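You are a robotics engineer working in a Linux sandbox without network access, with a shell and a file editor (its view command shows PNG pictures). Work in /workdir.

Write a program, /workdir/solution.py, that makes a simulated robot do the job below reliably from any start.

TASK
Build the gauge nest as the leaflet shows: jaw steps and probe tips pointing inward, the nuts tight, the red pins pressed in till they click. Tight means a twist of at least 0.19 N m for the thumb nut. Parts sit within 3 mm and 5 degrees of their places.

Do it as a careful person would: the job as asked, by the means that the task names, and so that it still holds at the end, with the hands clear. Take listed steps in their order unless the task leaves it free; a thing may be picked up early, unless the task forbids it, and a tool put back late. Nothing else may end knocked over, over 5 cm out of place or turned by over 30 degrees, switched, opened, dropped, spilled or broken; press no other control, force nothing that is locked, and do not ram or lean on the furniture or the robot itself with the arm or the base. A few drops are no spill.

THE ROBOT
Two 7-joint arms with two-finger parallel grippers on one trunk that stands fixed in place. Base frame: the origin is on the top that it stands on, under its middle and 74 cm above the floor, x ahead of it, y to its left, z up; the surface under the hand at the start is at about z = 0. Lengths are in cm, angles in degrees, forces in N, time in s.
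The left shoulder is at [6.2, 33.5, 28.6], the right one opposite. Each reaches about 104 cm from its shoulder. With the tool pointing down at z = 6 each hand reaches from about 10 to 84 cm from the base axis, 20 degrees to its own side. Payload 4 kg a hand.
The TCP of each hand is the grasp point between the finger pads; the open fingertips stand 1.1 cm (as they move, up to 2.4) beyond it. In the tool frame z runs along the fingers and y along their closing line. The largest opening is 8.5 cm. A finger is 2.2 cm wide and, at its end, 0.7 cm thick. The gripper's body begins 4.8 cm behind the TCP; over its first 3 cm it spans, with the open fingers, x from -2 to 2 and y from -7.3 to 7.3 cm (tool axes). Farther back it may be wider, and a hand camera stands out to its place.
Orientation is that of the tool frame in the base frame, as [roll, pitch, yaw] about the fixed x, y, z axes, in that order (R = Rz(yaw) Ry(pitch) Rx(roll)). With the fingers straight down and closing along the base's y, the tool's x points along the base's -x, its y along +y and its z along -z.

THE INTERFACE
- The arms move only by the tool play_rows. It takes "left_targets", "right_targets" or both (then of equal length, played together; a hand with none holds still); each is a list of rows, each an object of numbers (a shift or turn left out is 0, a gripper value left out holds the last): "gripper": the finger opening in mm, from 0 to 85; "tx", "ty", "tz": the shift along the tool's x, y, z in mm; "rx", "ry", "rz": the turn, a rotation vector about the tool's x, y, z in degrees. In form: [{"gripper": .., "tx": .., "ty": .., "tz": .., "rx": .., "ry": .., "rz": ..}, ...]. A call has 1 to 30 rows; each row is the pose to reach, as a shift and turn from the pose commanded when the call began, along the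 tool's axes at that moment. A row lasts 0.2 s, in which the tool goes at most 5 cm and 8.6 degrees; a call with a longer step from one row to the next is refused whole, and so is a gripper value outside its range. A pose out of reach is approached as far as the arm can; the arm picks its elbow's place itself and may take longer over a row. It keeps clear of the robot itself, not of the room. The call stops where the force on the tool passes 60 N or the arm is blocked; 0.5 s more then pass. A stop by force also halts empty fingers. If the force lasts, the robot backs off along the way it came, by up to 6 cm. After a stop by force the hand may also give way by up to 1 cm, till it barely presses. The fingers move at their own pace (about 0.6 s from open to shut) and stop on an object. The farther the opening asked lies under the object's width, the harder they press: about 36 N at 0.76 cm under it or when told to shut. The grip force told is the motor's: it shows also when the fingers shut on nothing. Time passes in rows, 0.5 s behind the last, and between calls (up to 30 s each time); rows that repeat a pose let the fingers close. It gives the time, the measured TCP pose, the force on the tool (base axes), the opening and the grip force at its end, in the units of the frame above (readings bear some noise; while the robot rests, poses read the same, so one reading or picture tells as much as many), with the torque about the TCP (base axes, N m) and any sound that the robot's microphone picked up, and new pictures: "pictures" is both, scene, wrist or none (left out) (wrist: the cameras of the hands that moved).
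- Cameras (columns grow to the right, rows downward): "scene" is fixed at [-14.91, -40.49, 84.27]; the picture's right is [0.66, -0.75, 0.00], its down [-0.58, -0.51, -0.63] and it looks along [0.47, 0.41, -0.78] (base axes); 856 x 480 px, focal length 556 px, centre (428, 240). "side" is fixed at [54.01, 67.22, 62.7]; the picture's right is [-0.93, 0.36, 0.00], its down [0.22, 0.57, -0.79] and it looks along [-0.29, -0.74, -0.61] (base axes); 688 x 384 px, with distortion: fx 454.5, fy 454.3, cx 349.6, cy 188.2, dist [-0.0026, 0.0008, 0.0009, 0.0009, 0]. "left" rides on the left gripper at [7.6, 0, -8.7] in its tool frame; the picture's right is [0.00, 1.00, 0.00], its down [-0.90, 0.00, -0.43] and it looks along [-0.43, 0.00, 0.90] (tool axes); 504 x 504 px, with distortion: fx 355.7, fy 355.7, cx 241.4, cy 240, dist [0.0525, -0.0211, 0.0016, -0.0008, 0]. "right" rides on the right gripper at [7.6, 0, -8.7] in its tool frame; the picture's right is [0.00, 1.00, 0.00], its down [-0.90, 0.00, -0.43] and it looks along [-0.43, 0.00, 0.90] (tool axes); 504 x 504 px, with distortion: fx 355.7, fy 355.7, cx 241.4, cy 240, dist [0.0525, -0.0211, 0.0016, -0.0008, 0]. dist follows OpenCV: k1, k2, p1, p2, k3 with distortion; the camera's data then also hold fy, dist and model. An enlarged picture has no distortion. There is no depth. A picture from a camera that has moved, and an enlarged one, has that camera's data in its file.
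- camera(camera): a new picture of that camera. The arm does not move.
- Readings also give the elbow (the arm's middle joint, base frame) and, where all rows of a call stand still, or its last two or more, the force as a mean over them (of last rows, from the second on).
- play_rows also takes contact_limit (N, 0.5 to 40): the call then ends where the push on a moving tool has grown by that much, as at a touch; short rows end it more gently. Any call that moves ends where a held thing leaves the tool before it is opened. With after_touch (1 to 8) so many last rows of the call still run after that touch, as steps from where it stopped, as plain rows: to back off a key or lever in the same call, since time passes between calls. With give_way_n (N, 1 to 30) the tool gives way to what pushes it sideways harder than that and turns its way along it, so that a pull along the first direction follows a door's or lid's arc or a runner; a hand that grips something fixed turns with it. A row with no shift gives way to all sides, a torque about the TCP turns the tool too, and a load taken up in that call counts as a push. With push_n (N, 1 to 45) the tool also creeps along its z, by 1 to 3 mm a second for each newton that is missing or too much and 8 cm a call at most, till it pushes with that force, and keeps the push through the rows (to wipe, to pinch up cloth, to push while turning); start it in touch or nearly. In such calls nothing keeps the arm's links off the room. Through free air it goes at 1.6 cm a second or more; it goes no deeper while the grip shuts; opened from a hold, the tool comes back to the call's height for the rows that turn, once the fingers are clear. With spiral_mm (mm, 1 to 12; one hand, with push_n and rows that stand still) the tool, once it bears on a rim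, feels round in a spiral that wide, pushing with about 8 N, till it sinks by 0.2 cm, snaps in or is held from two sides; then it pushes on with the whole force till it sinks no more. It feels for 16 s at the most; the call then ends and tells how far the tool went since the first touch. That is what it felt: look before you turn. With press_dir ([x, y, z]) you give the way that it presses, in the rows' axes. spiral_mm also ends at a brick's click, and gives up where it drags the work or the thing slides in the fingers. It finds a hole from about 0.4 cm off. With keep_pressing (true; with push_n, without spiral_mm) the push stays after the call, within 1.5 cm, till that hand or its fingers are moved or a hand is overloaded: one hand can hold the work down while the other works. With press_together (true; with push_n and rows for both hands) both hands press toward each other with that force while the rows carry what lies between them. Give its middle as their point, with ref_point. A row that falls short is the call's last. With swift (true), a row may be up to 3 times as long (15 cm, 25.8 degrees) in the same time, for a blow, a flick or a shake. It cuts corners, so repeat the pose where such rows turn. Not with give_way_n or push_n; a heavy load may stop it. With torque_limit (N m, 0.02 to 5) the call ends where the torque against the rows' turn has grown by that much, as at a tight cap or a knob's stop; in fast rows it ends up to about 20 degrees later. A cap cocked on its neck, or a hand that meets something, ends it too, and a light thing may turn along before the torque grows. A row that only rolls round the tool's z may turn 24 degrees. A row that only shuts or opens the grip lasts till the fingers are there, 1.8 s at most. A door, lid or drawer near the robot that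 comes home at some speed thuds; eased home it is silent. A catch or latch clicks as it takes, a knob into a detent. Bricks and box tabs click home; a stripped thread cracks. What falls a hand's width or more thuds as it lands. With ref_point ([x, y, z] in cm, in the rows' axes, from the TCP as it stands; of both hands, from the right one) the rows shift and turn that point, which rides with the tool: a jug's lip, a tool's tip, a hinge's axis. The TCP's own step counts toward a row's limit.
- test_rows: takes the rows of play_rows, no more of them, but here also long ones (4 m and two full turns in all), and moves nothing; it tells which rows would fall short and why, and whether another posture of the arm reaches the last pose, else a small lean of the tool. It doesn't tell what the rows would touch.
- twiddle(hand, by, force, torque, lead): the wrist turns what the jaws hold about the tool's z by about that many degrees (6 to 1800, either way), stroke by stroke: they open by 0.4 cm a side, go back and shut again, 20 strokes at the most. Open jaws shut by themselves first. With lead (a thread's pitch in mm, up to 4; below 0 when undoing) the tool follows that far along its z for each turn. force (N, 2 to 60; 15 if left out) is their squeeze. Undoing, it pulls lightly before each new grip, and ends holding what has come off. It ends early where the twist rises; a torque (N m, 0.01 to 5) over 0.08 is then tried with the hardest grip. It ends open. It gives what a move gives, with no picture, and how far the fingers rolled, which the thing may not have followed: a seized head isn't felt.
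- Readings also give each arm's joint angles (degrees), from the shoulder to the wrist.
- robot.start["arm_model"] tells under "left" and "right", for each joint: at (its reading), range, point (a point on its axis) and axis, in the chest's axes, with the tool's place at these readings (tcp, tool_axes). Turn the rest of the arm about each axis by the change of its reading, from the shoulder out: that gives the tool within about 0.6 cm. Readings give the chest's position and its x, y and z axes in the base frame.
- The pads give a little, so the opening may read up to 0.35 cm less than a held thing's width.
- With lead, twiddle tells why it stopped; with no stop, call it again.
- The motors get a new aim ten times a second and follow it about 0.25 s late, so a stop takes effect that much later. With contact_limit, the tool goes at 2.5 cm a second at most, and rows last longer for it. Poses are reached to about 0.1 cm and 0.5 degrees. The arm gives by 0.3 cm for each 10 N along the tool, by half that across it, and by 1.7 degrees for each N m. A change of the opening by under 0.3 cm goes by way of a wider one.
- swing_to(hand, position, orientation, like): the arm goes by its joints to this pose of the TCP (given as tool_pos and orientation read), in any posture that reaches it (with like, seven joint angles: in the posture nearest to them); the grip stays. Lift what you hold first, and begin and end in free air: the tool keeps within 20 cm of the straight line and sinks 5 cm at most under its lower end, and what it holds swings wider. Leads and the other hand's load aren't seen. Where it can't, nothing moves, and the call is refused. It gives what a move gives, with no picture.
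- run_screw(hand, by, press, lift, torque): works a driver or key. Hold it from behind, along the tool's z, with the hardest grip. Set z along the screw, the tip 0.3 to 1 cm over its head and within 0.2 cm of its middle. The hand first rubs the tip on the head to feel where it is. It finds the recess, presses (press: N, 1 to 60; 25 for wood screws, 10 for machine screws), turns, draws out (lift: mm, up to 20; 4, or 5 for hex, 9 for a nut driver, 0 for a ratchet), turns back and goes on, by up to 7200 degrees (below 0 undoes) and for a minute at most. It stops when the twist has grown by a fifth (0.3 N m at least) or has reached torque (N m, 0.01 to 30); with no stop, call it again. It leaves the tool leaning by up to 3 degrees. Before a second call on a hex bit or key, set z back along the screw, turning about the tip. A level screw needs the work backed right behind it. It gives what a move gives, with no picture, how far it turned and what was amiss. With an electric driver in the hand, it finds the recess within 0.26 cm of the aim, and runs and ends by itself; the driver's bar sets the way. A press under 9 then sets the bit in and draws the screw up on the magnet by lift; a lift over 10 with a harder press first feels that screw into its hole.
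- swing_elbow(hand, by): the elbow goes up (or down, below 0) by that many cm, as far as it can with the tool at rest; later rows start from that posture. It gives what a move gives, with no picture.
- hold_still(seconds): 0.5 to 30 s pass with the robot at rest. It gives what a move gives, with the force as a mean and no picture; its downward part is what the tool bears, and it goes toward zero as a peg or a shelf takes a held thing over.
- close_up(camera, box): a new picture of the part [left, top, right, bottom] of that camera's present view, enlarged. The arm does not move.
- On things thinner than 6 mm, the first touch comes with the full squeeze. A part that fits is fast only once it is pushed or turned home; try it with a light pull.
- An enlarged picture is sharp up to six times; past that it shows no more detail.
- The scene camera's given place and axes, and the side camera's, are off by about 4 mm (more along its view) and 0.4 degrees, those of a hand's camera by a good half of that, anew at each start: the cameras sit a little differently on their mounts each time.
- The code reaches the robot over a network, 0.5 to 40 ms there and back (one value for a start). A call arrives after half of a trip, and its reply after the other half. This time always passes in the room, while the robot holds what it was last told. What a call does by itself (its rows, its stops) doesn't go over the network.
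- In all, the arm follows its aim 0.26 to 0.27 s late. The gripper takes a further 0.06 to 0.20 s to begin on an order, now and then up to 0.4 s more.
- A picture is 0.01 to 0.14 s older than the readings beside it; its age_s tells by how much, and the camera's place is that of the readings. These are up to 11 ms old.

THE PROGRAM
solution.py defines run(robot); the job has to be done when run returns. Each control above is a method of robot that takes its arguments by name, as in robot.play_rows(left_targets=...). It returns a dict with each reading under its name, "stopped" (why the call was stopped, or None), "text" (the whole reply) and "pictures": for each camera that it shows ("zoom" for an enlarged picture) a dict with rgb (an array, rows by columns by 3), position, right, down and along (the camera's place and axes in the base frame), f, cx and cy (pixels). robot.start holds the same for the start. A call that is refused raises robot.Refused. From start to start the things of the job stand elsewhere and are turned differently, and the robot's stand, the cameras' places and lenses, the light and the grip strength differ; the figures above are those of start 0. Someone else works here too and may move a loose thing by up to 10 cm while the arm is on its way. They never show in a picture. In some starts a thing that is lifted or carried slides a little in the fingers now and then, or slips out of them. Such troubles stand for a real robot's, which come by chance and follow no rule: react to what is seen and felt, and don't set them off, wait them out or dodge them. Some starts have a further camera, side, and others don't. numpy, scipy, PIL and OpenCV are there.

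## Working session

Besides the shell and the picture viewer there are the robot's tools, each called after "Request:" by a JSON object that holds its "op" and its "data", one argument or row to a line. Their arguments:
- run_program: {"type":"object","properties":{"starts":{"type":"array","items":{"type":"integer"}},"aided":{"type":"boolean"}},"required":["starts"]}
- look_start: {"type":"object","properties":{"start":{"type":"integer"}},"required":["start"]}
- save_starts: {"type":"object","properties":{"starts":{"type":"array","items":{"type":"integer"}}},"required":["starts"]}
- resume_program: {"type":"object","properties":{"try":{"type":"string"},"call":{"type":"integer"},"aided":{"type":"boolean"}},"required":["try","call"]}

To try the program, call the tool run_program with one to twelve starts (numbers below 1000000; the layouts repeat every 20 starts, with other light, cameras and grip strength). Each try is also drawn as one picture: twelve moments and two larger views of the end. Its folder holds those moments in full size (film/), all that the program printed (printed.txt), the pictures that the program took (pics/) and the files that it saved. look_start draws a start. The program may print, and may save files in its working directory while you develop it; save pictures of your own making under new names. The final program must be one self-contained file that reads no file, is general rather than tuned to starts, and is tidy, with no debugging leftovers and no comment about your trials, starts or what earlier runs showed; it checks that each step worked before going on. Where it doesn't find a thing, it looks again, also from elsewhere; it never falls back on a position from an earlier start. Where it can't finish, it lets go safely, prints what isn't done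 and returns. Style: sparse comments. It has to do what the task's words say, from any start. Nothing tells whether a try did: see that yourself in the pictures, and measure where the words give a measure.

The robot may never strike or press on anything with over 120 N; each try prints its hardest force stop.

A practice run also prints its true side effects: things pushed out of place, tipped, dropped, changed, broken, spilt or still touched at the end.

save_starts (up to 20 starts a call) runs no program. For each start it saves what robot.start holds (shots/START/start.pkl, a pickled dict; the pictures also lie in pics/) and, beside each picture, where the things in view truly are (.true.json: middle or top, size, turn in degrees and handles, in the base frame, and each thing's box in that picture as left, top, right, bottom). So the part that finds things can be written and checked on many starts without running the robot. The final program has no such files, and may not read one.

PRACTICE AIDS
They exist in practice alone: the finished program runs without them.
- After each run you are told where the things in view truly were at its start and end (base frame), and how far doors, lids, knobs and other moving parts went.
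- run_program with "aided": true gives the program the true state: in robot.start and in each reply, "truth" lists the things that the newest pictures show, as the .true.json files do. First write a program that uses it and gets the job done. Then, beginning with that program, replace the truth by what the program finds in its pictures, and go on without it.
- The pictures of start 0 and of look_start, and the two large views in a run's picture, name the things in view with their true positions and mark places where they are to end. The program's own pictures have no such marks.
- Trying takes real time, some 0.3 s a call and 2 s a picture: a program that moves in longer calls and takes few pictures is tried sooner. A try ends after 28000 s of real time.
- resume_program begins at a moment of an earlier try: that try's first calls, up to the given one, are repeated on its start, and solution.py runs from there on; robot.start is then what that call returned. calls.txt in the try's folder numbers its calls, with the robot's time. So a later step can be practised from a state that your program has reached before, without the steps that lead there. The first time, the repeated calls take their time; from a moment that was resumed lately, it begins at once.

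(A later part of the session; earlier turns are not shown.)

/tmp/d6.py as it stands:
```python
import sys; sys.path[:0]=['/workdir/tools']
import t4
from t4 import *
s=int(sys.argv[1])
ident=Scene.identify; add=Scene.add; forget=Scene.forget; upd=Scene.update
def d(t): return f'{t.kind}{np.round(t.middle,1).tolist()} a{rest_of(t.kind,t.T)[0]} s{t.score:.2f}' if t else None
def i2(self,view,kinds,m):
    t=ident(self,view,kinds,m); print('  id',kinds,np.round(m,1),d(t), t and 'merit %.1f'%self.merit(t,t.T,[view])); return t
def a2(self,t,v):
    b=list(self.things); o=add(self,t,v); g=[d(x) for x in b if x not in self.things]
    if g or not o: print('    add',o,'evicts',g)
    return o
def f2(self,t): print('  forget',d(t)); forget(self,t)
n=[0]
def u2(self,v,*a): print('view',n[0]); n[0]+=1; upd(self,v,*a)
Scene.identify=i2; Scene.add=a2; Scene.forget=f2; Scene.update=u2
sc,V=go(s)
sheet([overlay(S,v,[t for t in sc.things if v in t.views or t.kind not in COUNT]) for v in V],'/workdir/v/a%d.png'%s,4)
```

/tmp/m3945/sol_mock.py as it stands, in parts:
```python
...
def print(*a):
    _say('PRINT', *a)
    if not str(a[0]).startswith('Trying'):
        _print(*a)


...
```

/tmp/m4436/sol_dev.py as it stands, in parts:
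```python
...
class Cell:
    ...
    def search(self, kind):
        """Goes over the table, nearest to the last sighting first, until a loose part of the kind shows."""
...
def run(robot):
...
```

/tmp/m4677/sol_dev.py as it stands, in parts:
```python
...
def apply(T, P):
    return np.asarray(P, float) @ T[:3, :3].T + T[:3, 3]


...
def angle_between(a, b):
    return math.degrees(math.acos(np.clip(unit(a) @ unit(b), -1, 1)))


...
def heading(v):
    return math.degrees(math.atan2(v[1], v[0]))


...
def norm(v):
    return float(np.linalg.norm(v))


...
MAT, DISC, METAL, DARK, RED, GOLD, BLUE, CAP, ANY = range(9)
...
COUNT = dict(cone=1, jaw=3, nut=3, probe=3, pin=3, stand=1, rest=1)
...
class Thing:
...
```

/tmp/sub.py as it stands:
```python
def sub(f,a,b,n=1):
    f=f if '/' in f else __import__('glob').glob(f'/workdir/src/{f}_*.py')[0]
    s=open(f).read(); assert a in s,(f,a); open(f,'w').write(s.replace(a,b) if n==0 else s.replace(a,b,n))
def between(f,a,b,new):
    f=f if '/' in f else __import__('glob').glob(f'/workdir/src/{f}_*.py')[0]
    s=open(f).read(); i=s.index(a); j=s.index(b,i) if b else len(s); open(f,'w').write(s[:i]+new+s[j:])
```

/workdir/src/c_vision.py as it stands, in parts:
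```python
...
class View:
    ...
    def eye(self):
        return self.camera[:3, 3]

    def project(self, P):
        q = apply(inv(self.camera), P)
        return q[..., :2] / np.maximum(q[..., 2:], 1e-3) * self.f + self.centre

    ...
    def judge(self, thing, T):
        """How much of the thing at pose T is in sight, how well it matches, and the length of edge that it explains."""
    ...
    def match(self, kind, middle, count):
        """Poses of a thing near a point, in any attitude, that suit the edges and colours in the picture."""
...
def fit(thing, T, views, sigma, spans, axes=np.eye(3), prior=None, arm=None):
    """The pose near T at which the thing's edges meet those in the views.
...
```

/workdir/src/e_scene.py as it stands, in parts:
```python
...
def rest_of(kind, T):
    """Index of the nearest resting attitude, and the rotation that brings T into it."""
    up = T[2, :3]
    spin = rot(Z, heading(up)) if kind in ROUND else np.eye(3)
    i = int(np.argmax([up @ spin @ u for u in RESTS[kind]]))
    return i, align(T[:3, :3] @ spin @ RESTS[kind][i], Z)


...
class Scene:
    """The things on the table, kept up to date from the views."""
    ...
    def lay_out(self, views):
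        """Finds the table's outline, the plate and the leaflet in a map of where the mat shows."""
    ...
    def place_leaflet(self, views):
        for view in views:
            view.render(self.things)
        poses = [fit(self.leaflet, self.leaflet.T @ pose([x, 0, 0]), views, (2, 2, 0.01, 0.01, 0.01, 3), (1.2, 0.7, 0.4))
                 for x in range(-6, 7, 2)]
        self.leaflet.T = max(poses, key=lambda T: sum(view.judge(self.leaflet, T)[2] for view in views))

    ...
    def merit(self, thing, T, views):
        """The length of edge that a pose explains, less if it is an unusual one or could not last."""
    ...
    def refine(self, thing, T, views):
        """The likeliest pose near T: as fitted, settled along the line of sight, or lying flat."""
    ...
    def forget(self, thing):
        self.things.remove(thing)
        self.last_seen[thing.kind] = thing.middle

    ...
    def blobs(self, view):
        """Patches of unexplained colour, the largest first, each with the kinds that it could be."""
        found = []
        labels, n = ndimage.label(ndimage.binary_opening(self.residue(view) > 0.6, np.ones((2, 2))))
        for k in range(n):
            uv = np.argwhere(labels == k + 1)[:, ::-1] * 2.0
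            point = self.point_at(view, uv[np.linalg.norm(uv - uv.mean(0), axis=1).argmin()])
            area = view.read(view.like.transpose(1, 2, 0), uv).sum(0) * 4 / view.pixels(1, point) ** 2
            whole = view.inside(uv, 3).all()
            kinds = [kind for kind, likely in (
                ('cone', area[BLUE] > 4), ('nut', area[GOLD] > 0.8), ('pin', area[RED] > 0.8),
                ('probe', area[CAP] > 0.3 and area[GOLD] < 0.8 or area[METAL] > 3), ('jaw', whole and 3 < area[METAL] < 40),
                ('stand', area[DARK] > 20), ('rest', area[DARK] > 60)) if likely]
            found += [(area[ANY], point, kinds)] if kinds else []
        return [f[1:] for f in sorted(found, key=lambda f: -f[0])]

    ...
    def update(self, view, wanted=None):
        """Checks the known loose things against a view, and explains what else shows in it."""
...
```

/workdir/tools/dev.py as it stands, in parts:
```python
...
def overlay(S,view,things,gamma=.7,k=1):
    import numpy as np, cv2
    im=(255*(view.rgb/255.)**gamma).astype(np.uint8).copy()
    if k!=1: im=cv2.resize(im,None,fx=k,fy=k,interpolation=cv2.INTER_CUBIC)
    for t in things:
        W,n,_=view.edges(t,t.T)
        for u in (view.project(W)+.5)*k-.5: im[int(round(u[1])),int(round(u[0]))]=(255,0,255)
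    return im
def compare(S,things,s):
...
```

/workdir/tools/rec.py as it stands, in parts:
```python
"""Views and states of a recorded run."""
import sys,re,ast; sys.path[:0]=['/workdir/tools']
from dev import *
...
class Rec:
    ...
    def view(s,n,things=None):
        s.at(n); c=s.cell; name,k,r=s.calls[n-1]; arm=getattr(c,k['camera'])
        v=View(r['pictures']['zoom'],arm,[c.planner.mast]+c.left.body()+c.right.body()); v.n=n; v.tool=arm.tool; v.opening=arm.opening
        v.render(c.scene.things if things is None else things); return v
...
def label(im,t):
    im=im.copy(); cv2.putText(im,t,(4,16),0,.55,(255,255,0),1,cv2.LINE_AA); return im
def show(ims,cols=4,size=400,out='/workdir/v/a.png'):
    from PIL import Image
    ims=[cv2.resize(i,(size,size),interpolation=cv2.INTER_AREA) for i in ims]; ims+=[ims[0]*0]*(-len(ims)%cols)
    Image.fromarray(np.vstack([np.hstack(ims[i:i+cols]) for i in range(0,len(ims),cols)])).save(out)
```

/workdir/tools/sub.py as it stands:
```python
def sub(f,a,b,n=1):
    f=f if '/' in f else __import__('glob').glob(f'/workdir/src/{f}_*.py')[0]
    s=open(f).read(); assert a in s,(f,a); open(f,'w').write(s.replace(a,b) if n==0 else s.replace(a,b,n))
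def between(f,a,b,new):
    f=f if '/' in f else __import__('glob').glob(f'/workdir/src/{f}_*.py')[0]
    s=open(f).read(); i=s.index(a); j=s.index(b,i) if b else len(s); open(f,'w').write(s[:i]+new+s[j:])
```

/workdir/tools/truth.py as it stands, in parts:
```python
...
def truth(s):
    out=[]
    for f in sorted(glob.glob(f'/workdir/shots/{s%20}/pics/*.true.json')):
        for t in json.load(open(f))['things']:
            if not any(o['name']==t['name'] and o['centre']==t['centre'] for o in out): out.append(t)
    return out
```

```bash
cd /workdir && export OMP_NUM_THREADS=1 OPENBLAS_NUM_THREADS=1 && (python /tmp/d6.py 9 > /tmp/o3.txt 2>&1 &); python /tmp/d6.py 7 2>&1 | cut -c1-200; sleep 3; cut -c1-200 /tmp/o3.txt
```

```text
view 0
  id ['nut'] [ 37.8 -22.7   1.1] nut[37.8, -22.8, 0.9] a0 s0.83 merit 10.0
view 1
  id ['nut', 'probe', 'stand'] [37.7 37.3  1.1] stand[37.9, 37.9, 1.3] a0 s0.65 merit 32.0
  id ['probe', 'stand'] [40.4 -5.3  1.1] stand[40.4, -6.5, 1.3] a0 s0.65 merit 18.5
  id ['nut', 'probe', 'jaw'] [19.7  1.1  1.1] jaw[19.8, 1.3, 0.9] a0 s0.65 merit 11.2
  id ['probe', 'jaw'] [35.8 40.4  1.1] None None
  id ['nut', 'probe', 'jaw'] [38.9 32.3  1.1] probe[39.0, 32.0, 0.8] a0 s0.58 merit 9.9
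  id ['nut', 'probe', 'jaw'] [25.  34.9  1.1] probe[25.3, 34.9, 0.8] a0 s0.68 merit 12.9
  id ['probe'] [ 9.4 -3.1  1.1] None None
  id ['probe', 'jaw'] [18.  17.9  1.1] None None
  id ['probe'] [ 52.  -10.8   1.1] None None
  id ['nut'] [40.3  5.5  1.1] nut[40.1, 5.3, 0.9] a0 s0.79 merit 7.2
  id ['pin'] [44.4 -3.4  1.1] pin[44.4, -3.2, 1.5] a0 s0.83 merit 8.8
  id ['pin'] [22.7  7.7  1.1] pin[22.8, 7.7, 1.5] a0 s0.73 merit 7.8
  id ['pin'] [26.5  1.4  1.1] pin[26.6, 1.4, 1.5] a0 s0.80 merit 9.1
view 2
  id ['cone'] [ 27.2 -12.6   1.1] cone[27.2, -12.4, 2.6] a0 s0.79 merit 22.9
  id ['nut', 'probe', 'jaw'] [ 9.5 -3.9  1.1] jaw[9.6, -3.7, 0.9] a0 s0.79 merit 16.5
  id ['probe', 'jaw'] [17.7 18.1  1.1] jaw[20.7, 17.2, 2.2] a1 s0.44 merit 5.5
  id ['probe'] [21.7 16.5  2.3] None None
view 3
  id ['probe', 'stand', 'rest'] [38.2 43.5  1.1] rest[37.9, 41.5, 1.2] a0 s0.92 merit 40.2
  id ['probe', 'jaw'] [16.2 18.7  1.1] None None
view 4
  id ['probe', 'jaw'] [ 52.4 -11.4   1.1] jaw[52.5, -11.4, 0.9] a0 s0.81 merit 14.3
  id ['nut'] [ 53.1 -23.3   1.1] nut[53.1, -23.2, 0.9] a0 s0.89 merit 10.0
view 5
view 6
7 True [ -5.  -46.   71.   68.5] [32.91 17.99] -0.0 t 1.9 21.6 min 0.40 ['MISS probe[18.2, 17.9, 1.2]', 'EXTRA stand[37.9, 37.8, 1.3] s0.40', 'EXTRA jaw[20.7, 17.2, 2.2] s0.44']
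view 0
  id ['probe', 'stand'] [ 40.6 -26.4   1.1] stand[40.5, -26.4, 1.3] a0 s0.70 merit 31.1
  id ['cone'] [ 48.9 -37.4   1.1] cone[48.7, -37.5, 2.6] a0 s0.72 merit 17.3
  id ['nut'] [ 27.5 -21.7   1.1] nut[27.7, -21.8, 0.9] a0 s0.83 merit 9.6
  id ['nut'] [ 38.9 -16.8   1.1] nut[38.9, -16.7, 0.9] a0 s0.90 merit 9.2
  id ['pin'] [ 31.6 -32.7   1.1] pin[31.8, -32.7, 1.5] a0 s0.76 merit 7.4
view 1
  id ['probe', 'stand', 'rest'] [37.9 21.1  1.1] rest[37.9, 21.6, 1.2] a0 s0.74 merit 28.0
  id ['probe'] [54.7 14.5  1.1] None None
  id ['nut', 'probe', 'jaw'] [13.9  1.6  1.1] jaw[13.9, 1.6, 0.9] a0 s0.69 merit 11.0
  id ['probe', 'jaw'] [42.2 13.   1.1] probe[42.5, 13.0, 0.8] a0 s0.66 merit 12.8
  id ['probe', 'jaw'] [30.4 12.   1.1] probe[30.1, 11.5, 1.2] a0 s0.65 merit 10.0
  id ['probe', 'jaw'] [27.4 24.1  1.1] probe[27.3, 24.0, 0.8] a0 s0.65 merit 12.8
  id ['pin'] [43.8 -9.3  1.1] None None
  id ['pin'] [37.7  0.1  2.3] pin[37.5, 0.2, 2.7] a0 s0.70 merit 5.4
view 2
  id ['probe', 'jaw'] [ 24.  -13.6   1.1] jaw[24.0, -13.6, 0.9] a0 s0.72 merit 11.4
  id ['nut', 'probe', 'jaw'] [ 17.4 -10.7   1.1] nut[17.3, -10.7, 0.9] a0 s0.53 merit 4.5
  id ['pin'] [43.6 -9.2  1.1] None None
view 3
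  forget probe[27.3, 24.1, 0.8] a0 s0.52
  id ['probe', 'jaw'] [28.5 25.7  1.1] None None
view 4
  id ['probe'] [49.8 12.8  1.1] None None
  id ['pin'] [43.7 -9.5  1.1] pin[43.6, -9.5, 1.5] a0 s0.78 merit 7.0
view 5
  forget nut[17.3, -10.7, 0.9] a0 s0.53
  id ['probe', 'jaw'] [  2.7 -24.4   1.1] jaw[2.5, -24.5, 0.9] a0 s0.74 merit 9.9
  id ['nut', 'probe', 'jaw'] [ 17.4 -10.8   1.1] None None
view 6
  id ['nut'] [ 17.2 -10.7   1.1] nut[17.3, -10.7, 0.9] a0 s0.84 merit 10.1
9 True [ -5.5 -65.5  71.   62. ] [32.98 -1.99] 0.1 t 2.0 21.1 min 0.42 ['MISS probe[27.4, 24.0, 0.8]', 'MISS leaflet[60.3, -5.2, 13.3]', 'EXTRA leaflet[60.9, -9.3, 13.3] s0.00']
```

View /workdir/v/a7.png

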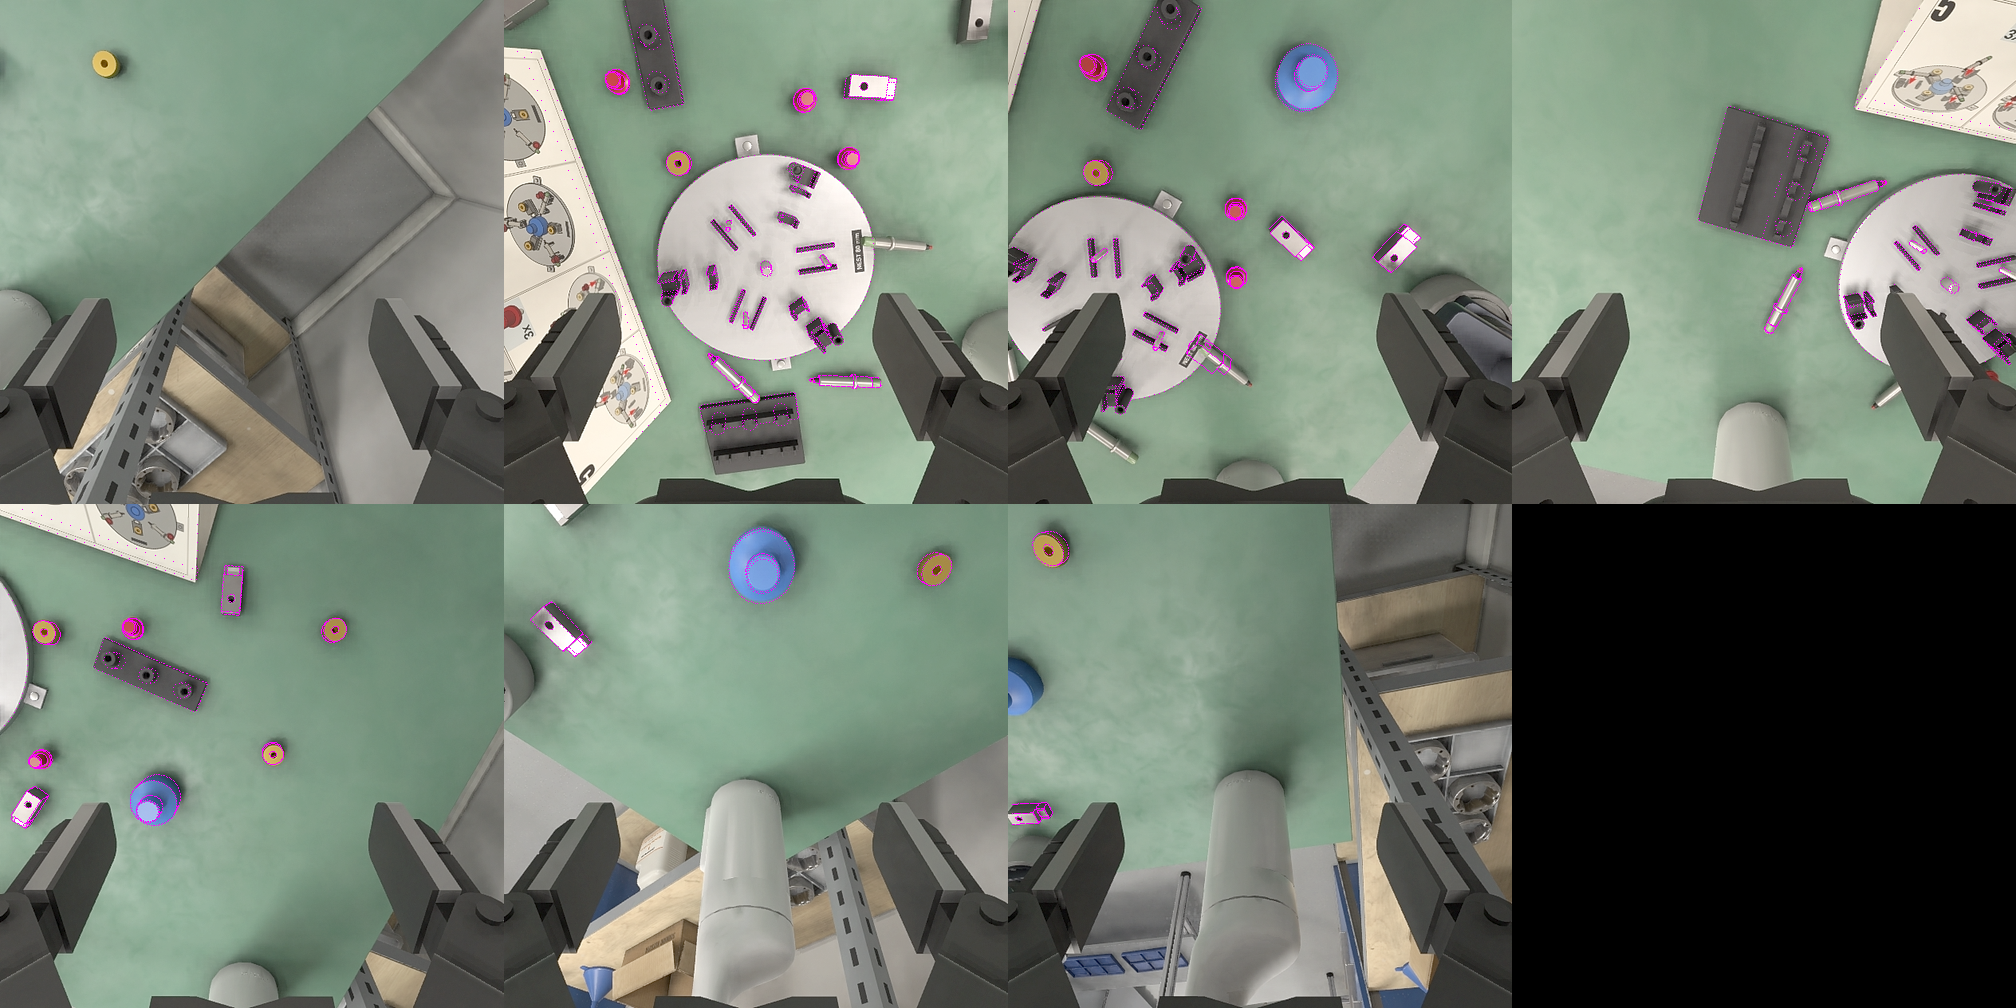

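```bash
cd /workdir && export OMP_NUM_THREADS=1 OPENBLAS_NUM_THREADS=1 && cat > tools/t6.py <<'E'
"""Survey detection on the recorded survey views of real runs."""
import sys; sys.path[:0]=['/workdir/tools']
from rec import *
def d(t): return f'{t.kind}{np.round(t.middle,1).tolist()} a{rest_of(t.kind,t.T)[0]} s{t.score:.2f}' if t else None
if 'v' in sys.argv:
    ident=Scene.identify; forget=Scene.forget; upd=Scene.update
    def i2(self,view,kinds,m):
        t=ident(self,view,kinds,m); print('  id',kinds,np.round(m,1),d(t), t and 'merit %.1f'%self.merit(t,t.T,[view])); return t
    def f2(self,t): print('  forget',d(t)); forget(self,t)
    def u2(self,v,*a): print('view',v.n); upd(self,v,*a)
    Scene.identify=i2; Scene.forget=f2; Scene.update=u2
def go(run):
    r=Rec(run); ns=[]
    for l in r.log:
        if '<- survey' in l or ' add ' in l: break
        m=re.search(r'look \w+ V(\d+)',l)
        if m: ns.append(int(m[1]))
    V=[r.view(n) for n in ns]; sc=r.cell.scene; t0=time.time()
    sc.lay_out(V[:6]); sc.plate.T=r.cell.left.nest; sc.place_leaflet(V)
    for v in V: sc.update(v)
    print(run,len(V),'t%.0f'%(time.time()-t0),'min %.2f'%min(t.score for t in sc.things if t.kind in COUNT),compare(S,sc.things,int(run.split('start')[1])),flush=True)
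    return sc,V
if __name__=='__main__':
    for a in sys.argv[1:]:
        if a!='v': sc,V=go(a if '_' in a else glob.glob(f'/workdir/runs/01[34]_start{a}')[0].split('/')[-1])
    if 'v' in sys.argv: show([label(overlay(S,v,[t for t in sc.things if v in t.views or t.kind not in COUNT]),f'V{v.n}') for v in V],5,400)
E
python - <<'E'
import sys; sys.path[:0]=['/workdir/tools']
from sub import *
sub('e',"('rest', area[DARK] > 60)","('rest', area[DARK] > 30)")
E
(python tools/t6.py 0 2 7 9 101 103 104 105 > /tmp/t4a.txt 2>&1 &) ; python tools/t6.py 12 13 14 15 16 17 18 19 2>&1 | cut -c1-500; sleep 20; cut -c1-500 /tmp/t4a.txt
```

```text
014_start12 14 t32 min 0.54 []
Traceback (most recent call last):
  File "/workdir/tools/t6.py", line 25, in <module>
    if a!='v': sc,V=go(a if '_' in a else glob.glob(f'/workdir/runs/01[34]_start{a}')[0].split('/')[-1])
                    ~~^^^^^^^^^^^^^^^^^^^^^^^^^^^^^^^^^^^^^^^^^^^^^^^^^^^^^^^^^^^^^^^^^^^^^^^^^^^^^^^^^^
  File "/workdir/tools/t6.py", line 13, in go
    r=Rec(run); ns=[]
  File "/workdir/tools/rec.py", line 16, in __init__
    c.scene.table=np.array([[-38,-64],[38,-64],[38,64],[-38,64]],float)+c.left.nest[:2,3]
                                                                        ~~~~~~~~~~~^^^^^^
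TypeError: 'NoneType' object is not subscriptable
013_start0 14 t29 min 0.49 ['EXTRA rest[33.1, 36.5, 1.2] s0.79']
```

```bash
cd /workdir && export OMP_NUM_THREADS=1 OPENBLAS_NUM_THREADS=1 && for s in 13 14 17 104 105; do echo $s $(grep -c 'calibrate.*mount' runs/014_start$s/log.txt) $(grep -m1 TROUBLE runs/014_start$s/log.txt); done; python tools/t6.py 15 16 18 19 2>&1 | cut -c1-500; sleep 10; cut -c1-500 /tmp/t4a.txt | grep -v '^ '
```

```text
13 1 62.2 #24 !! TROUBLE no free way for the right arm
14 1 63.3 #24 !! TROUBLE no free way for the right arm
17 1 62.2 #24 !! TROUBLE no free way for the right arm
104 1 62.5 #24 !! TROUBLE no free way for the right arm
105 1 63.1 #24 !! TROUBLE no free way for the right arm
014_start15 14 t28 min 0.61 ['jaw[33.6, -27.0, 0.9] e[-0.0, -0.0, 0.1] yaw-1 up-0.00 s0.61 n3']
014_start16 14 t26 min 0.43 []
014_start18 14 t24 min 0.49 []
014_start19 14 t26 min 0.57 []
013_start0 14 t29 min 0.49 ['EXTRA rest[33.1, 36.5, 1.2] s0.79']
013_start2 14 t24 min 0.56 ['MISS jaw[9.9, -25.4, 0.9]', 'EXTRA rest[37.1, 31.5, 1.3] s0.81']
013_start7 14 t36 min 0.59 ['MISS probe[25.4, 35.0, 0.8]']
013_start9 14 t29 min 0.52 ['jaw[2.5, -24.3, 0.9] e[0.2, -0.2, -0.0] yaw5 up1.00 s0.52 n1']
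014_start101 14 t26 min 0.56 []
014_start103 14 t28 min 0.55 ['cone[25.9, -39.0, 2.6] e[0.0, 0.1, 0.5] s0.79 n2', 'jaw[46.2, -27.8, 0.9] e[-0.1, -0.1, 0.5] yaw-0 up0.97 s0.85 n1', 'MISS probe[28.8, 37.1, 0.8]']
Traceback (most recent call last):
TypeError: 'NoneType' object is not subscriptable
```

```bash
cd /workdir && export OMP_NUM_THREADS=1 OPENBLAS_NUM_THREADS=1 && (python tools/t6.py 2 v > /tmp/o3.txt 2>&1 &) ; sleep 8; python tools/t6.py 7 v 2>&1 | cut -c1-200 | grep -E 'view|probe|013'; grep -E 'view|9\.[0-9] +-2|10\.[0-9] +-2|forget' /tmp/o3.txt
```

```text
view 5
  id ['probe', 'stand', 'rest'] [38.2 41.6  1.1] rest[37.9, 41.5, 1.2] a0 s0.94 merit 40.9
  id ['probe', 'jaw'] [39.  32.4  1.1] probe[39.1, 32.1, 0.8] a0 s0.68 merit 12.6
  id ['probe', 'jaw'] [25.3 34.9  1.1] probe[25.4, 35.3, 0.8] a0 s0.42 merit 7.4
  id ['probe', 'jaw'] [16.1 18.7  1.1] None None
view 7
  id ['probe', 'stand'] [40.4 -4.   1.1] None None
  id ['probe', 'jaw'] [19.8  1.1  1.1] jaw[19.8, 1.2, 0.9] a0 s0.81 merit 19.0
  id ['probe', 'jaw'] [17.9 18.1  1.1] None None
  id ['probe'] [ 9.7 -2.6  1.1] None None
view 9
  id ['nut', 'probe', 'jaw'] [ 9.6 -3.7  1.1] jaw[9.7, -3.8, 0.9] a0 s0.78 merit 16.8
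  id ['probe'] [40.  -1.9  1.1] None None
  id ['probe', 'jaw'] [17.6 18.   1.1] jaw[20.6, 17.3, 2.2] a1 s0.48 merit 5.9
  id ['probe', 'jaw'] [16.1 18.4  1.1] None None
  id ['probe'] [21.6 16.6  2.3] None None
view 12
  id ['probe', 'stand', 'rest'] [40.5 -6.6  1.1] stand[40.4, -6.5, 1.3] a0 s0.68 merit 26.1
  id ['probe', 'jaw'] [ 52.4 -11.5   1.1] jaw[52.2, -11.4, 0.9] a0 s0.77 merit 13.0
view 14
view 16
view 18
view 20
  id ['probe', 'jaw'] [18.2 17.8  1.1] probe[18.3, 17.9, 1.3] a0 s0.56 merit 7.4
view 22
view 24
view 27
view 29
  forget probe[25.3, 34.9, 0.8] a0 s0.63
  id ['probe', 'jaw'] [26.8 34.3  1.1] None None
view 31
view 33
013_start7 14 t32 min 0.59 ['MISS probe[25.4, 35.0, 0.8]']
view 5
view 7
view 9
view 12
  id ['cone'] [ 49.4 -29.5   1.1] cone[49.3, -29.2, 2.6] a0 s0.83 merit 26.9
view 14
  id ['probe', 'jaw'] [  9.7 -25.5   1.1] None None
view 16
  id ['probe', 'jaw'] [  9.9 -26.5   1.1] None None
view 18
view 20
view 22
view 24
view 27
view 29
view 31
view 33
```

View /workdir/v/a.png

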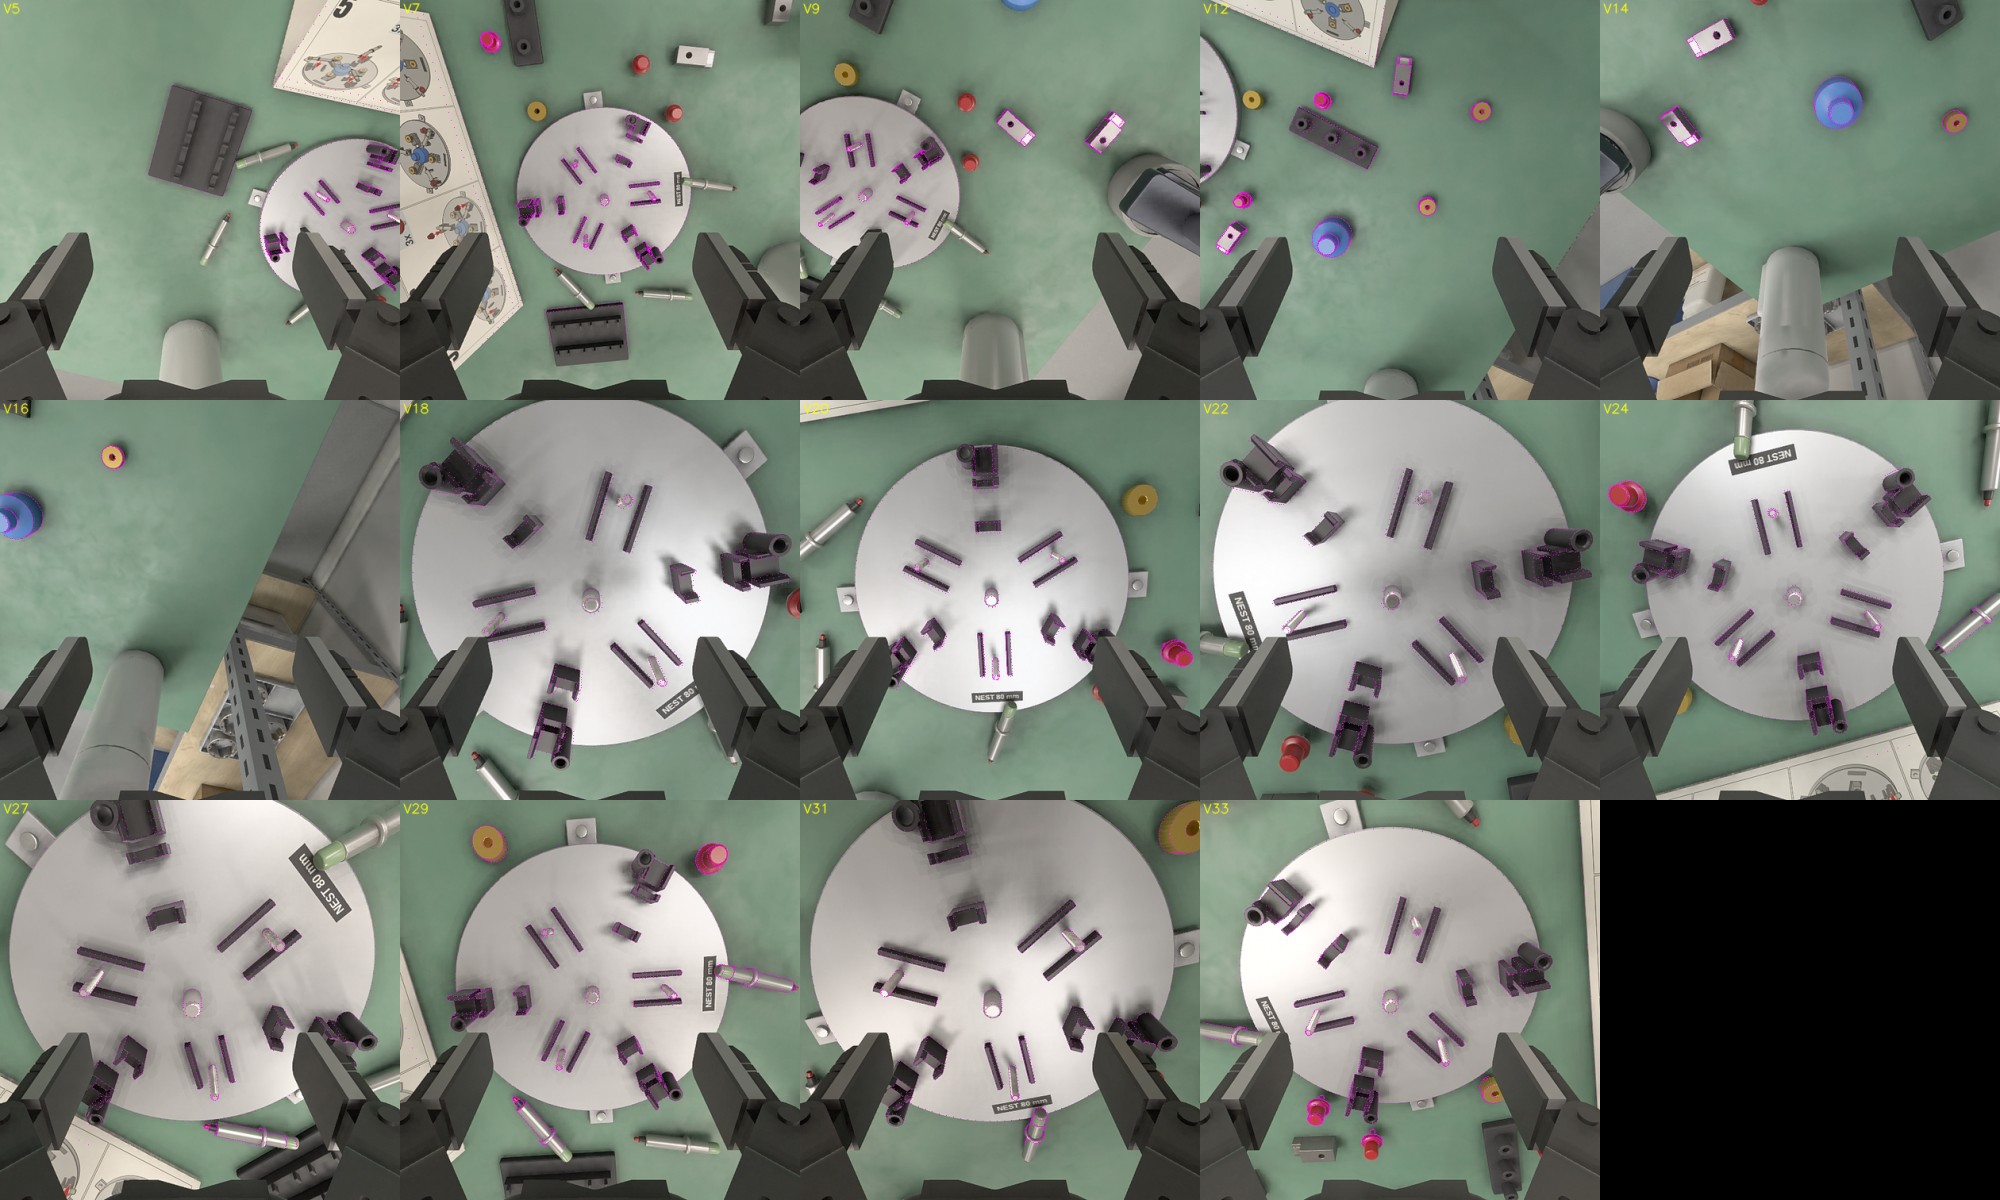

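```bash
cd /workdir && export OMP_NUM_THREADS=1 OPENBLAS_NUM_THREADS=1 && cat > /tmp/d7.py <<'E'
import sys; sys.path[:0]=['/workdir/tools']
from rec import *
ims=[]
for run,n,kind,p in (('013_start7',29,'probe',[26.8,34.3,1.1]),('013_start7',7,'probe',[17.9,18.1,1.1]),('013_start2',14,'jaw',[9.7,-25.5,1.1]),('013_start2',16,'jaw',[9.9,-26.5,1.1])):
    r=Rec(run); v=r.view(n); sc=r.cell.scene; th=Thing(kind,np.eye(4)); p=np.array(p)
    tr=min(truth(int(run.split('start')[1])),key=lambda t:norm(np.array(t['centre'])-p)); print(tr['centre'],tr['yaw'],tr['tilt'])
    Ts=v.match(kind,p,10)
    for T in Ts[:5]:
        T2=fit(th,T,[v],(1,1,1,15,15,15),(0.4,0.25,0.15)); T3=sc.refine(th,T2,[v])
        ax=2 if kind=='probe' else 0
        print([ (apply(t,th.centre).round(1).tolist(),round(heading(t[:3,ax])),round(angle_between(t[:3,2],Z)),np.round(v.judge(th,t),2).tolist()) for t in (T,T2,T3)],round(sc.merit(th,T3,[v]),1))
    uv=v.project(p).astype(int); k=4
    for T in (Ts[0],sc.refine(th,fit(th,Ts[0],[v],(1,1,1,15,15,15),(0.4,0.25,0.15)),[v])):
        th.T=T; im=np.pad(overlay(S,v,[th],k=k),((400,400),(400,400),(0,0))); ims.append(im[uv[1]*k+100:uv[1]*k+700,uv[0]*k+100:uv[0]*k+700])
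show(ims,4,450)
E
python /tmp/d7.py
```

```text
[25.4, 35.0, 0.8] 171.0 10
[([25.4, 34.4, 1.5], -15, 88, [0.78, 0.42, 2.35]), ([25.5, 34.6, 1.5], -10, 91, [0.75, 0.48, 4.56]), ([25.3, 35.2, 0.8], -9, 93, [0.75, 0.49, 4.76])] 4.8
[([25.6, 34.4, 1.5], 19, 123, [0.78, 0.38, 1.73]), ([25.7, 34.2, 1.7], 9, 116, [0.72, 0.51, 3.93]), ([25.7, 34.2, 1.8], 9, 116, [0.72, 0.52, 3.99])] 2.3
[([25.5, 34.3, 1.4], 9, 115, [0.84, 0.47, 3.73]), ([25.5, 34.8, 1.1], 5, 112, [0.72, 0.54, 4.28]), ([25.4, 34.7, 1.3], 3, 107, [0.73, 0.45, 3.36])] 2.0
[([25.5, 34.3, 1.4], -8, 97, [0.84, 0.41, 2.89]), ([25.4, 34.7, 1.2], -11, 94, [0.73, 0.62, 5.8]), ([25.3, 35.2, 0.8], -8, 94, [0.75, 0.49, 4.6])] 4.6
[([26.2, 34.4, 1.3], -32, 69, [0.85, 0.33, 1.62]), ([26.3, 34.5, 1.4], -26, 72, [0.85, 0.29, 2.21]), ([26.5, 34.0, 1.9], -28, 70, [0.75, 0.29, 2.21])] 1.3
[18.2, 17.9, 1.2] -18.0 71
[([17.9, 18.0, 1.0], 166, 102, [1.0, 0.3, 0.85]), ([18.0, 17.9, 0.8], 163, 101, [1.0, 0.5, 6.15]), ([18.1, 17.8, 1.3], 163, 101, [1.0, 0.5, 6.14])] 5.4
[([18.2, 17.9, 0.9], 163, 114, [1.0, 0.27, 0.57]), ([18.3, 17.7, 1.2], 164, 108, [1.0, 0.4, 4.12]), ([18.7, 17.4, 1.7], 163, 112, [1.0, 0.4, 4.71])] 4.1
[([18.1, 18.0, 1.0], -159, 22, [0.96, 0.18, -1.15]), ([17.8, 17.9, 1.0], -160, 22, [0.99, 0.23, 0.88]), ([17.8, 17.8, 1.0], -159, 23, [0.99, 0.23, 0.91])] 0.6
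[([18.1, 17.9, 0.9], 163, 89, [1.0, 0.24, 1.32]), ([18.1, 17.9, 1.0], 163, 98, [1.0, 0.47, 6.2]), ([18.3, 17.8, 1.4], 163, 99, [1.0, 0.46, 5.84])] 5.1
[([18.1, 17.9, 0.9], 180, 31, [0.9, 0.26, 0.76]), ([18.2, 17.9, 1.0], -174, 27, [0.92, 0.29, 1.49]), ([18.2, 17.9, 1.0], -174, 27, [0.92, 0.29, 1.43])] 0.9
[9.9, -25.4, 0.9] 94.0 0
[([9.5, -25.6, 1.3], 82, 58, [1.0, 0.61, 3.4]), ([9.4, -25.5, 1.2], 78, 60, [1.0, 0.64, 4.08]), ([10.0, -24.8, 2.2], 77, 60, [1.0, 0.59, 3.02])] 1.5
[([9.5, -25.5, 1.2], 130, 62, [1.0, 0.5, 2.54]), ([9.5, -25.6, 1.2], 136, 60, [1.0, 0.53, 2.49]), ([10.2, -24.7, 2.6], 137, 60, [1.0, 0.5, 2.34])] 1.4
[([9.5, -25.5, 1.2], -106, 66, [1.0, 0.58, 1.66]), ([9.5, -25.6, 1.2], -102, 60, [1.0, 0.69, 4.94]), ([9.4, -25.6, 1.2], -102, 60, [1.0, 0.69, 5.08])] 1.7
[([9.3, -24.9, 0.9], 24, 64, [1.0, 0.53, 0.48]), ([9.3, -25.1, 1.0], 29, 60, [1.0, 0.63, 3.08]), ([10.2, -24.3, 2.6], 22, 60, [1.0, 0.67, 4.44])] 2.1
[([9.4, -25.1, 1.0], -77, 60, [1.0, 0.49, 3.07]), ([9.3, -25.1, 1.0], -79, 59, [1.0, 0.49, 2.76]), ([9.3, -25.1, 0.9], -79, 59, [1.0, 0.49, 2.71])] 0.9
[9.9, -25.4, 0.9] 94.0 0
[([9.8, -26.7, 1.2], -41, 125, [1.0, 0.49, 0.36]), ([9.5, -26.4, 1.1], -45, 125, [0.91, 0.52, 1.65]), ([10.9, -26.5, 2.3], -41, 126, [0.91, 0.58, 3.12])] 1.5
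[([10.2, -26.8, 0.8], 173, 62, [1.0, 0.54, 2.55]), ([10.1, -26.8, 0.9], 169, 62, [1.0, 0.52, 2.36]), ([11.4, -27.1, 2.6], 171, 61, [1.0, 0.53, 1.67])] 1.0
[([9.6, -25.5, 1.5], -154, 55, [0.65, 0.51, -0.94]), ([9.5, -25.4, 1.6], -158, 51, [0.6, 0.74, 2.52]), ([10.3, -25.4, 2.5], -160, 51, [0.55, 0.77, 3.12])] 1.9
[([9.6, -25.8, 1.5], -39, 55, [0.79, 0.48, -1.2]), ([9.5, -26.0, 1.5], -40, 51, [0.85, 0.54, -0.22]), ([9.4, -26.0, 1.4], -40, 51, [0.85, 0.55, -0.07])] -0.0
[([9.7, -26.4, 1.3], 9, 60, [1.0, 0.61, 2.89]), ([9.6, -26.4, 1.3], 17, 59, [0.99, 0.6, 3.28]), ([10.3, -26.5, 2.5], 15, 51, [0.94, 0.63, 2.8])] 1.3
```

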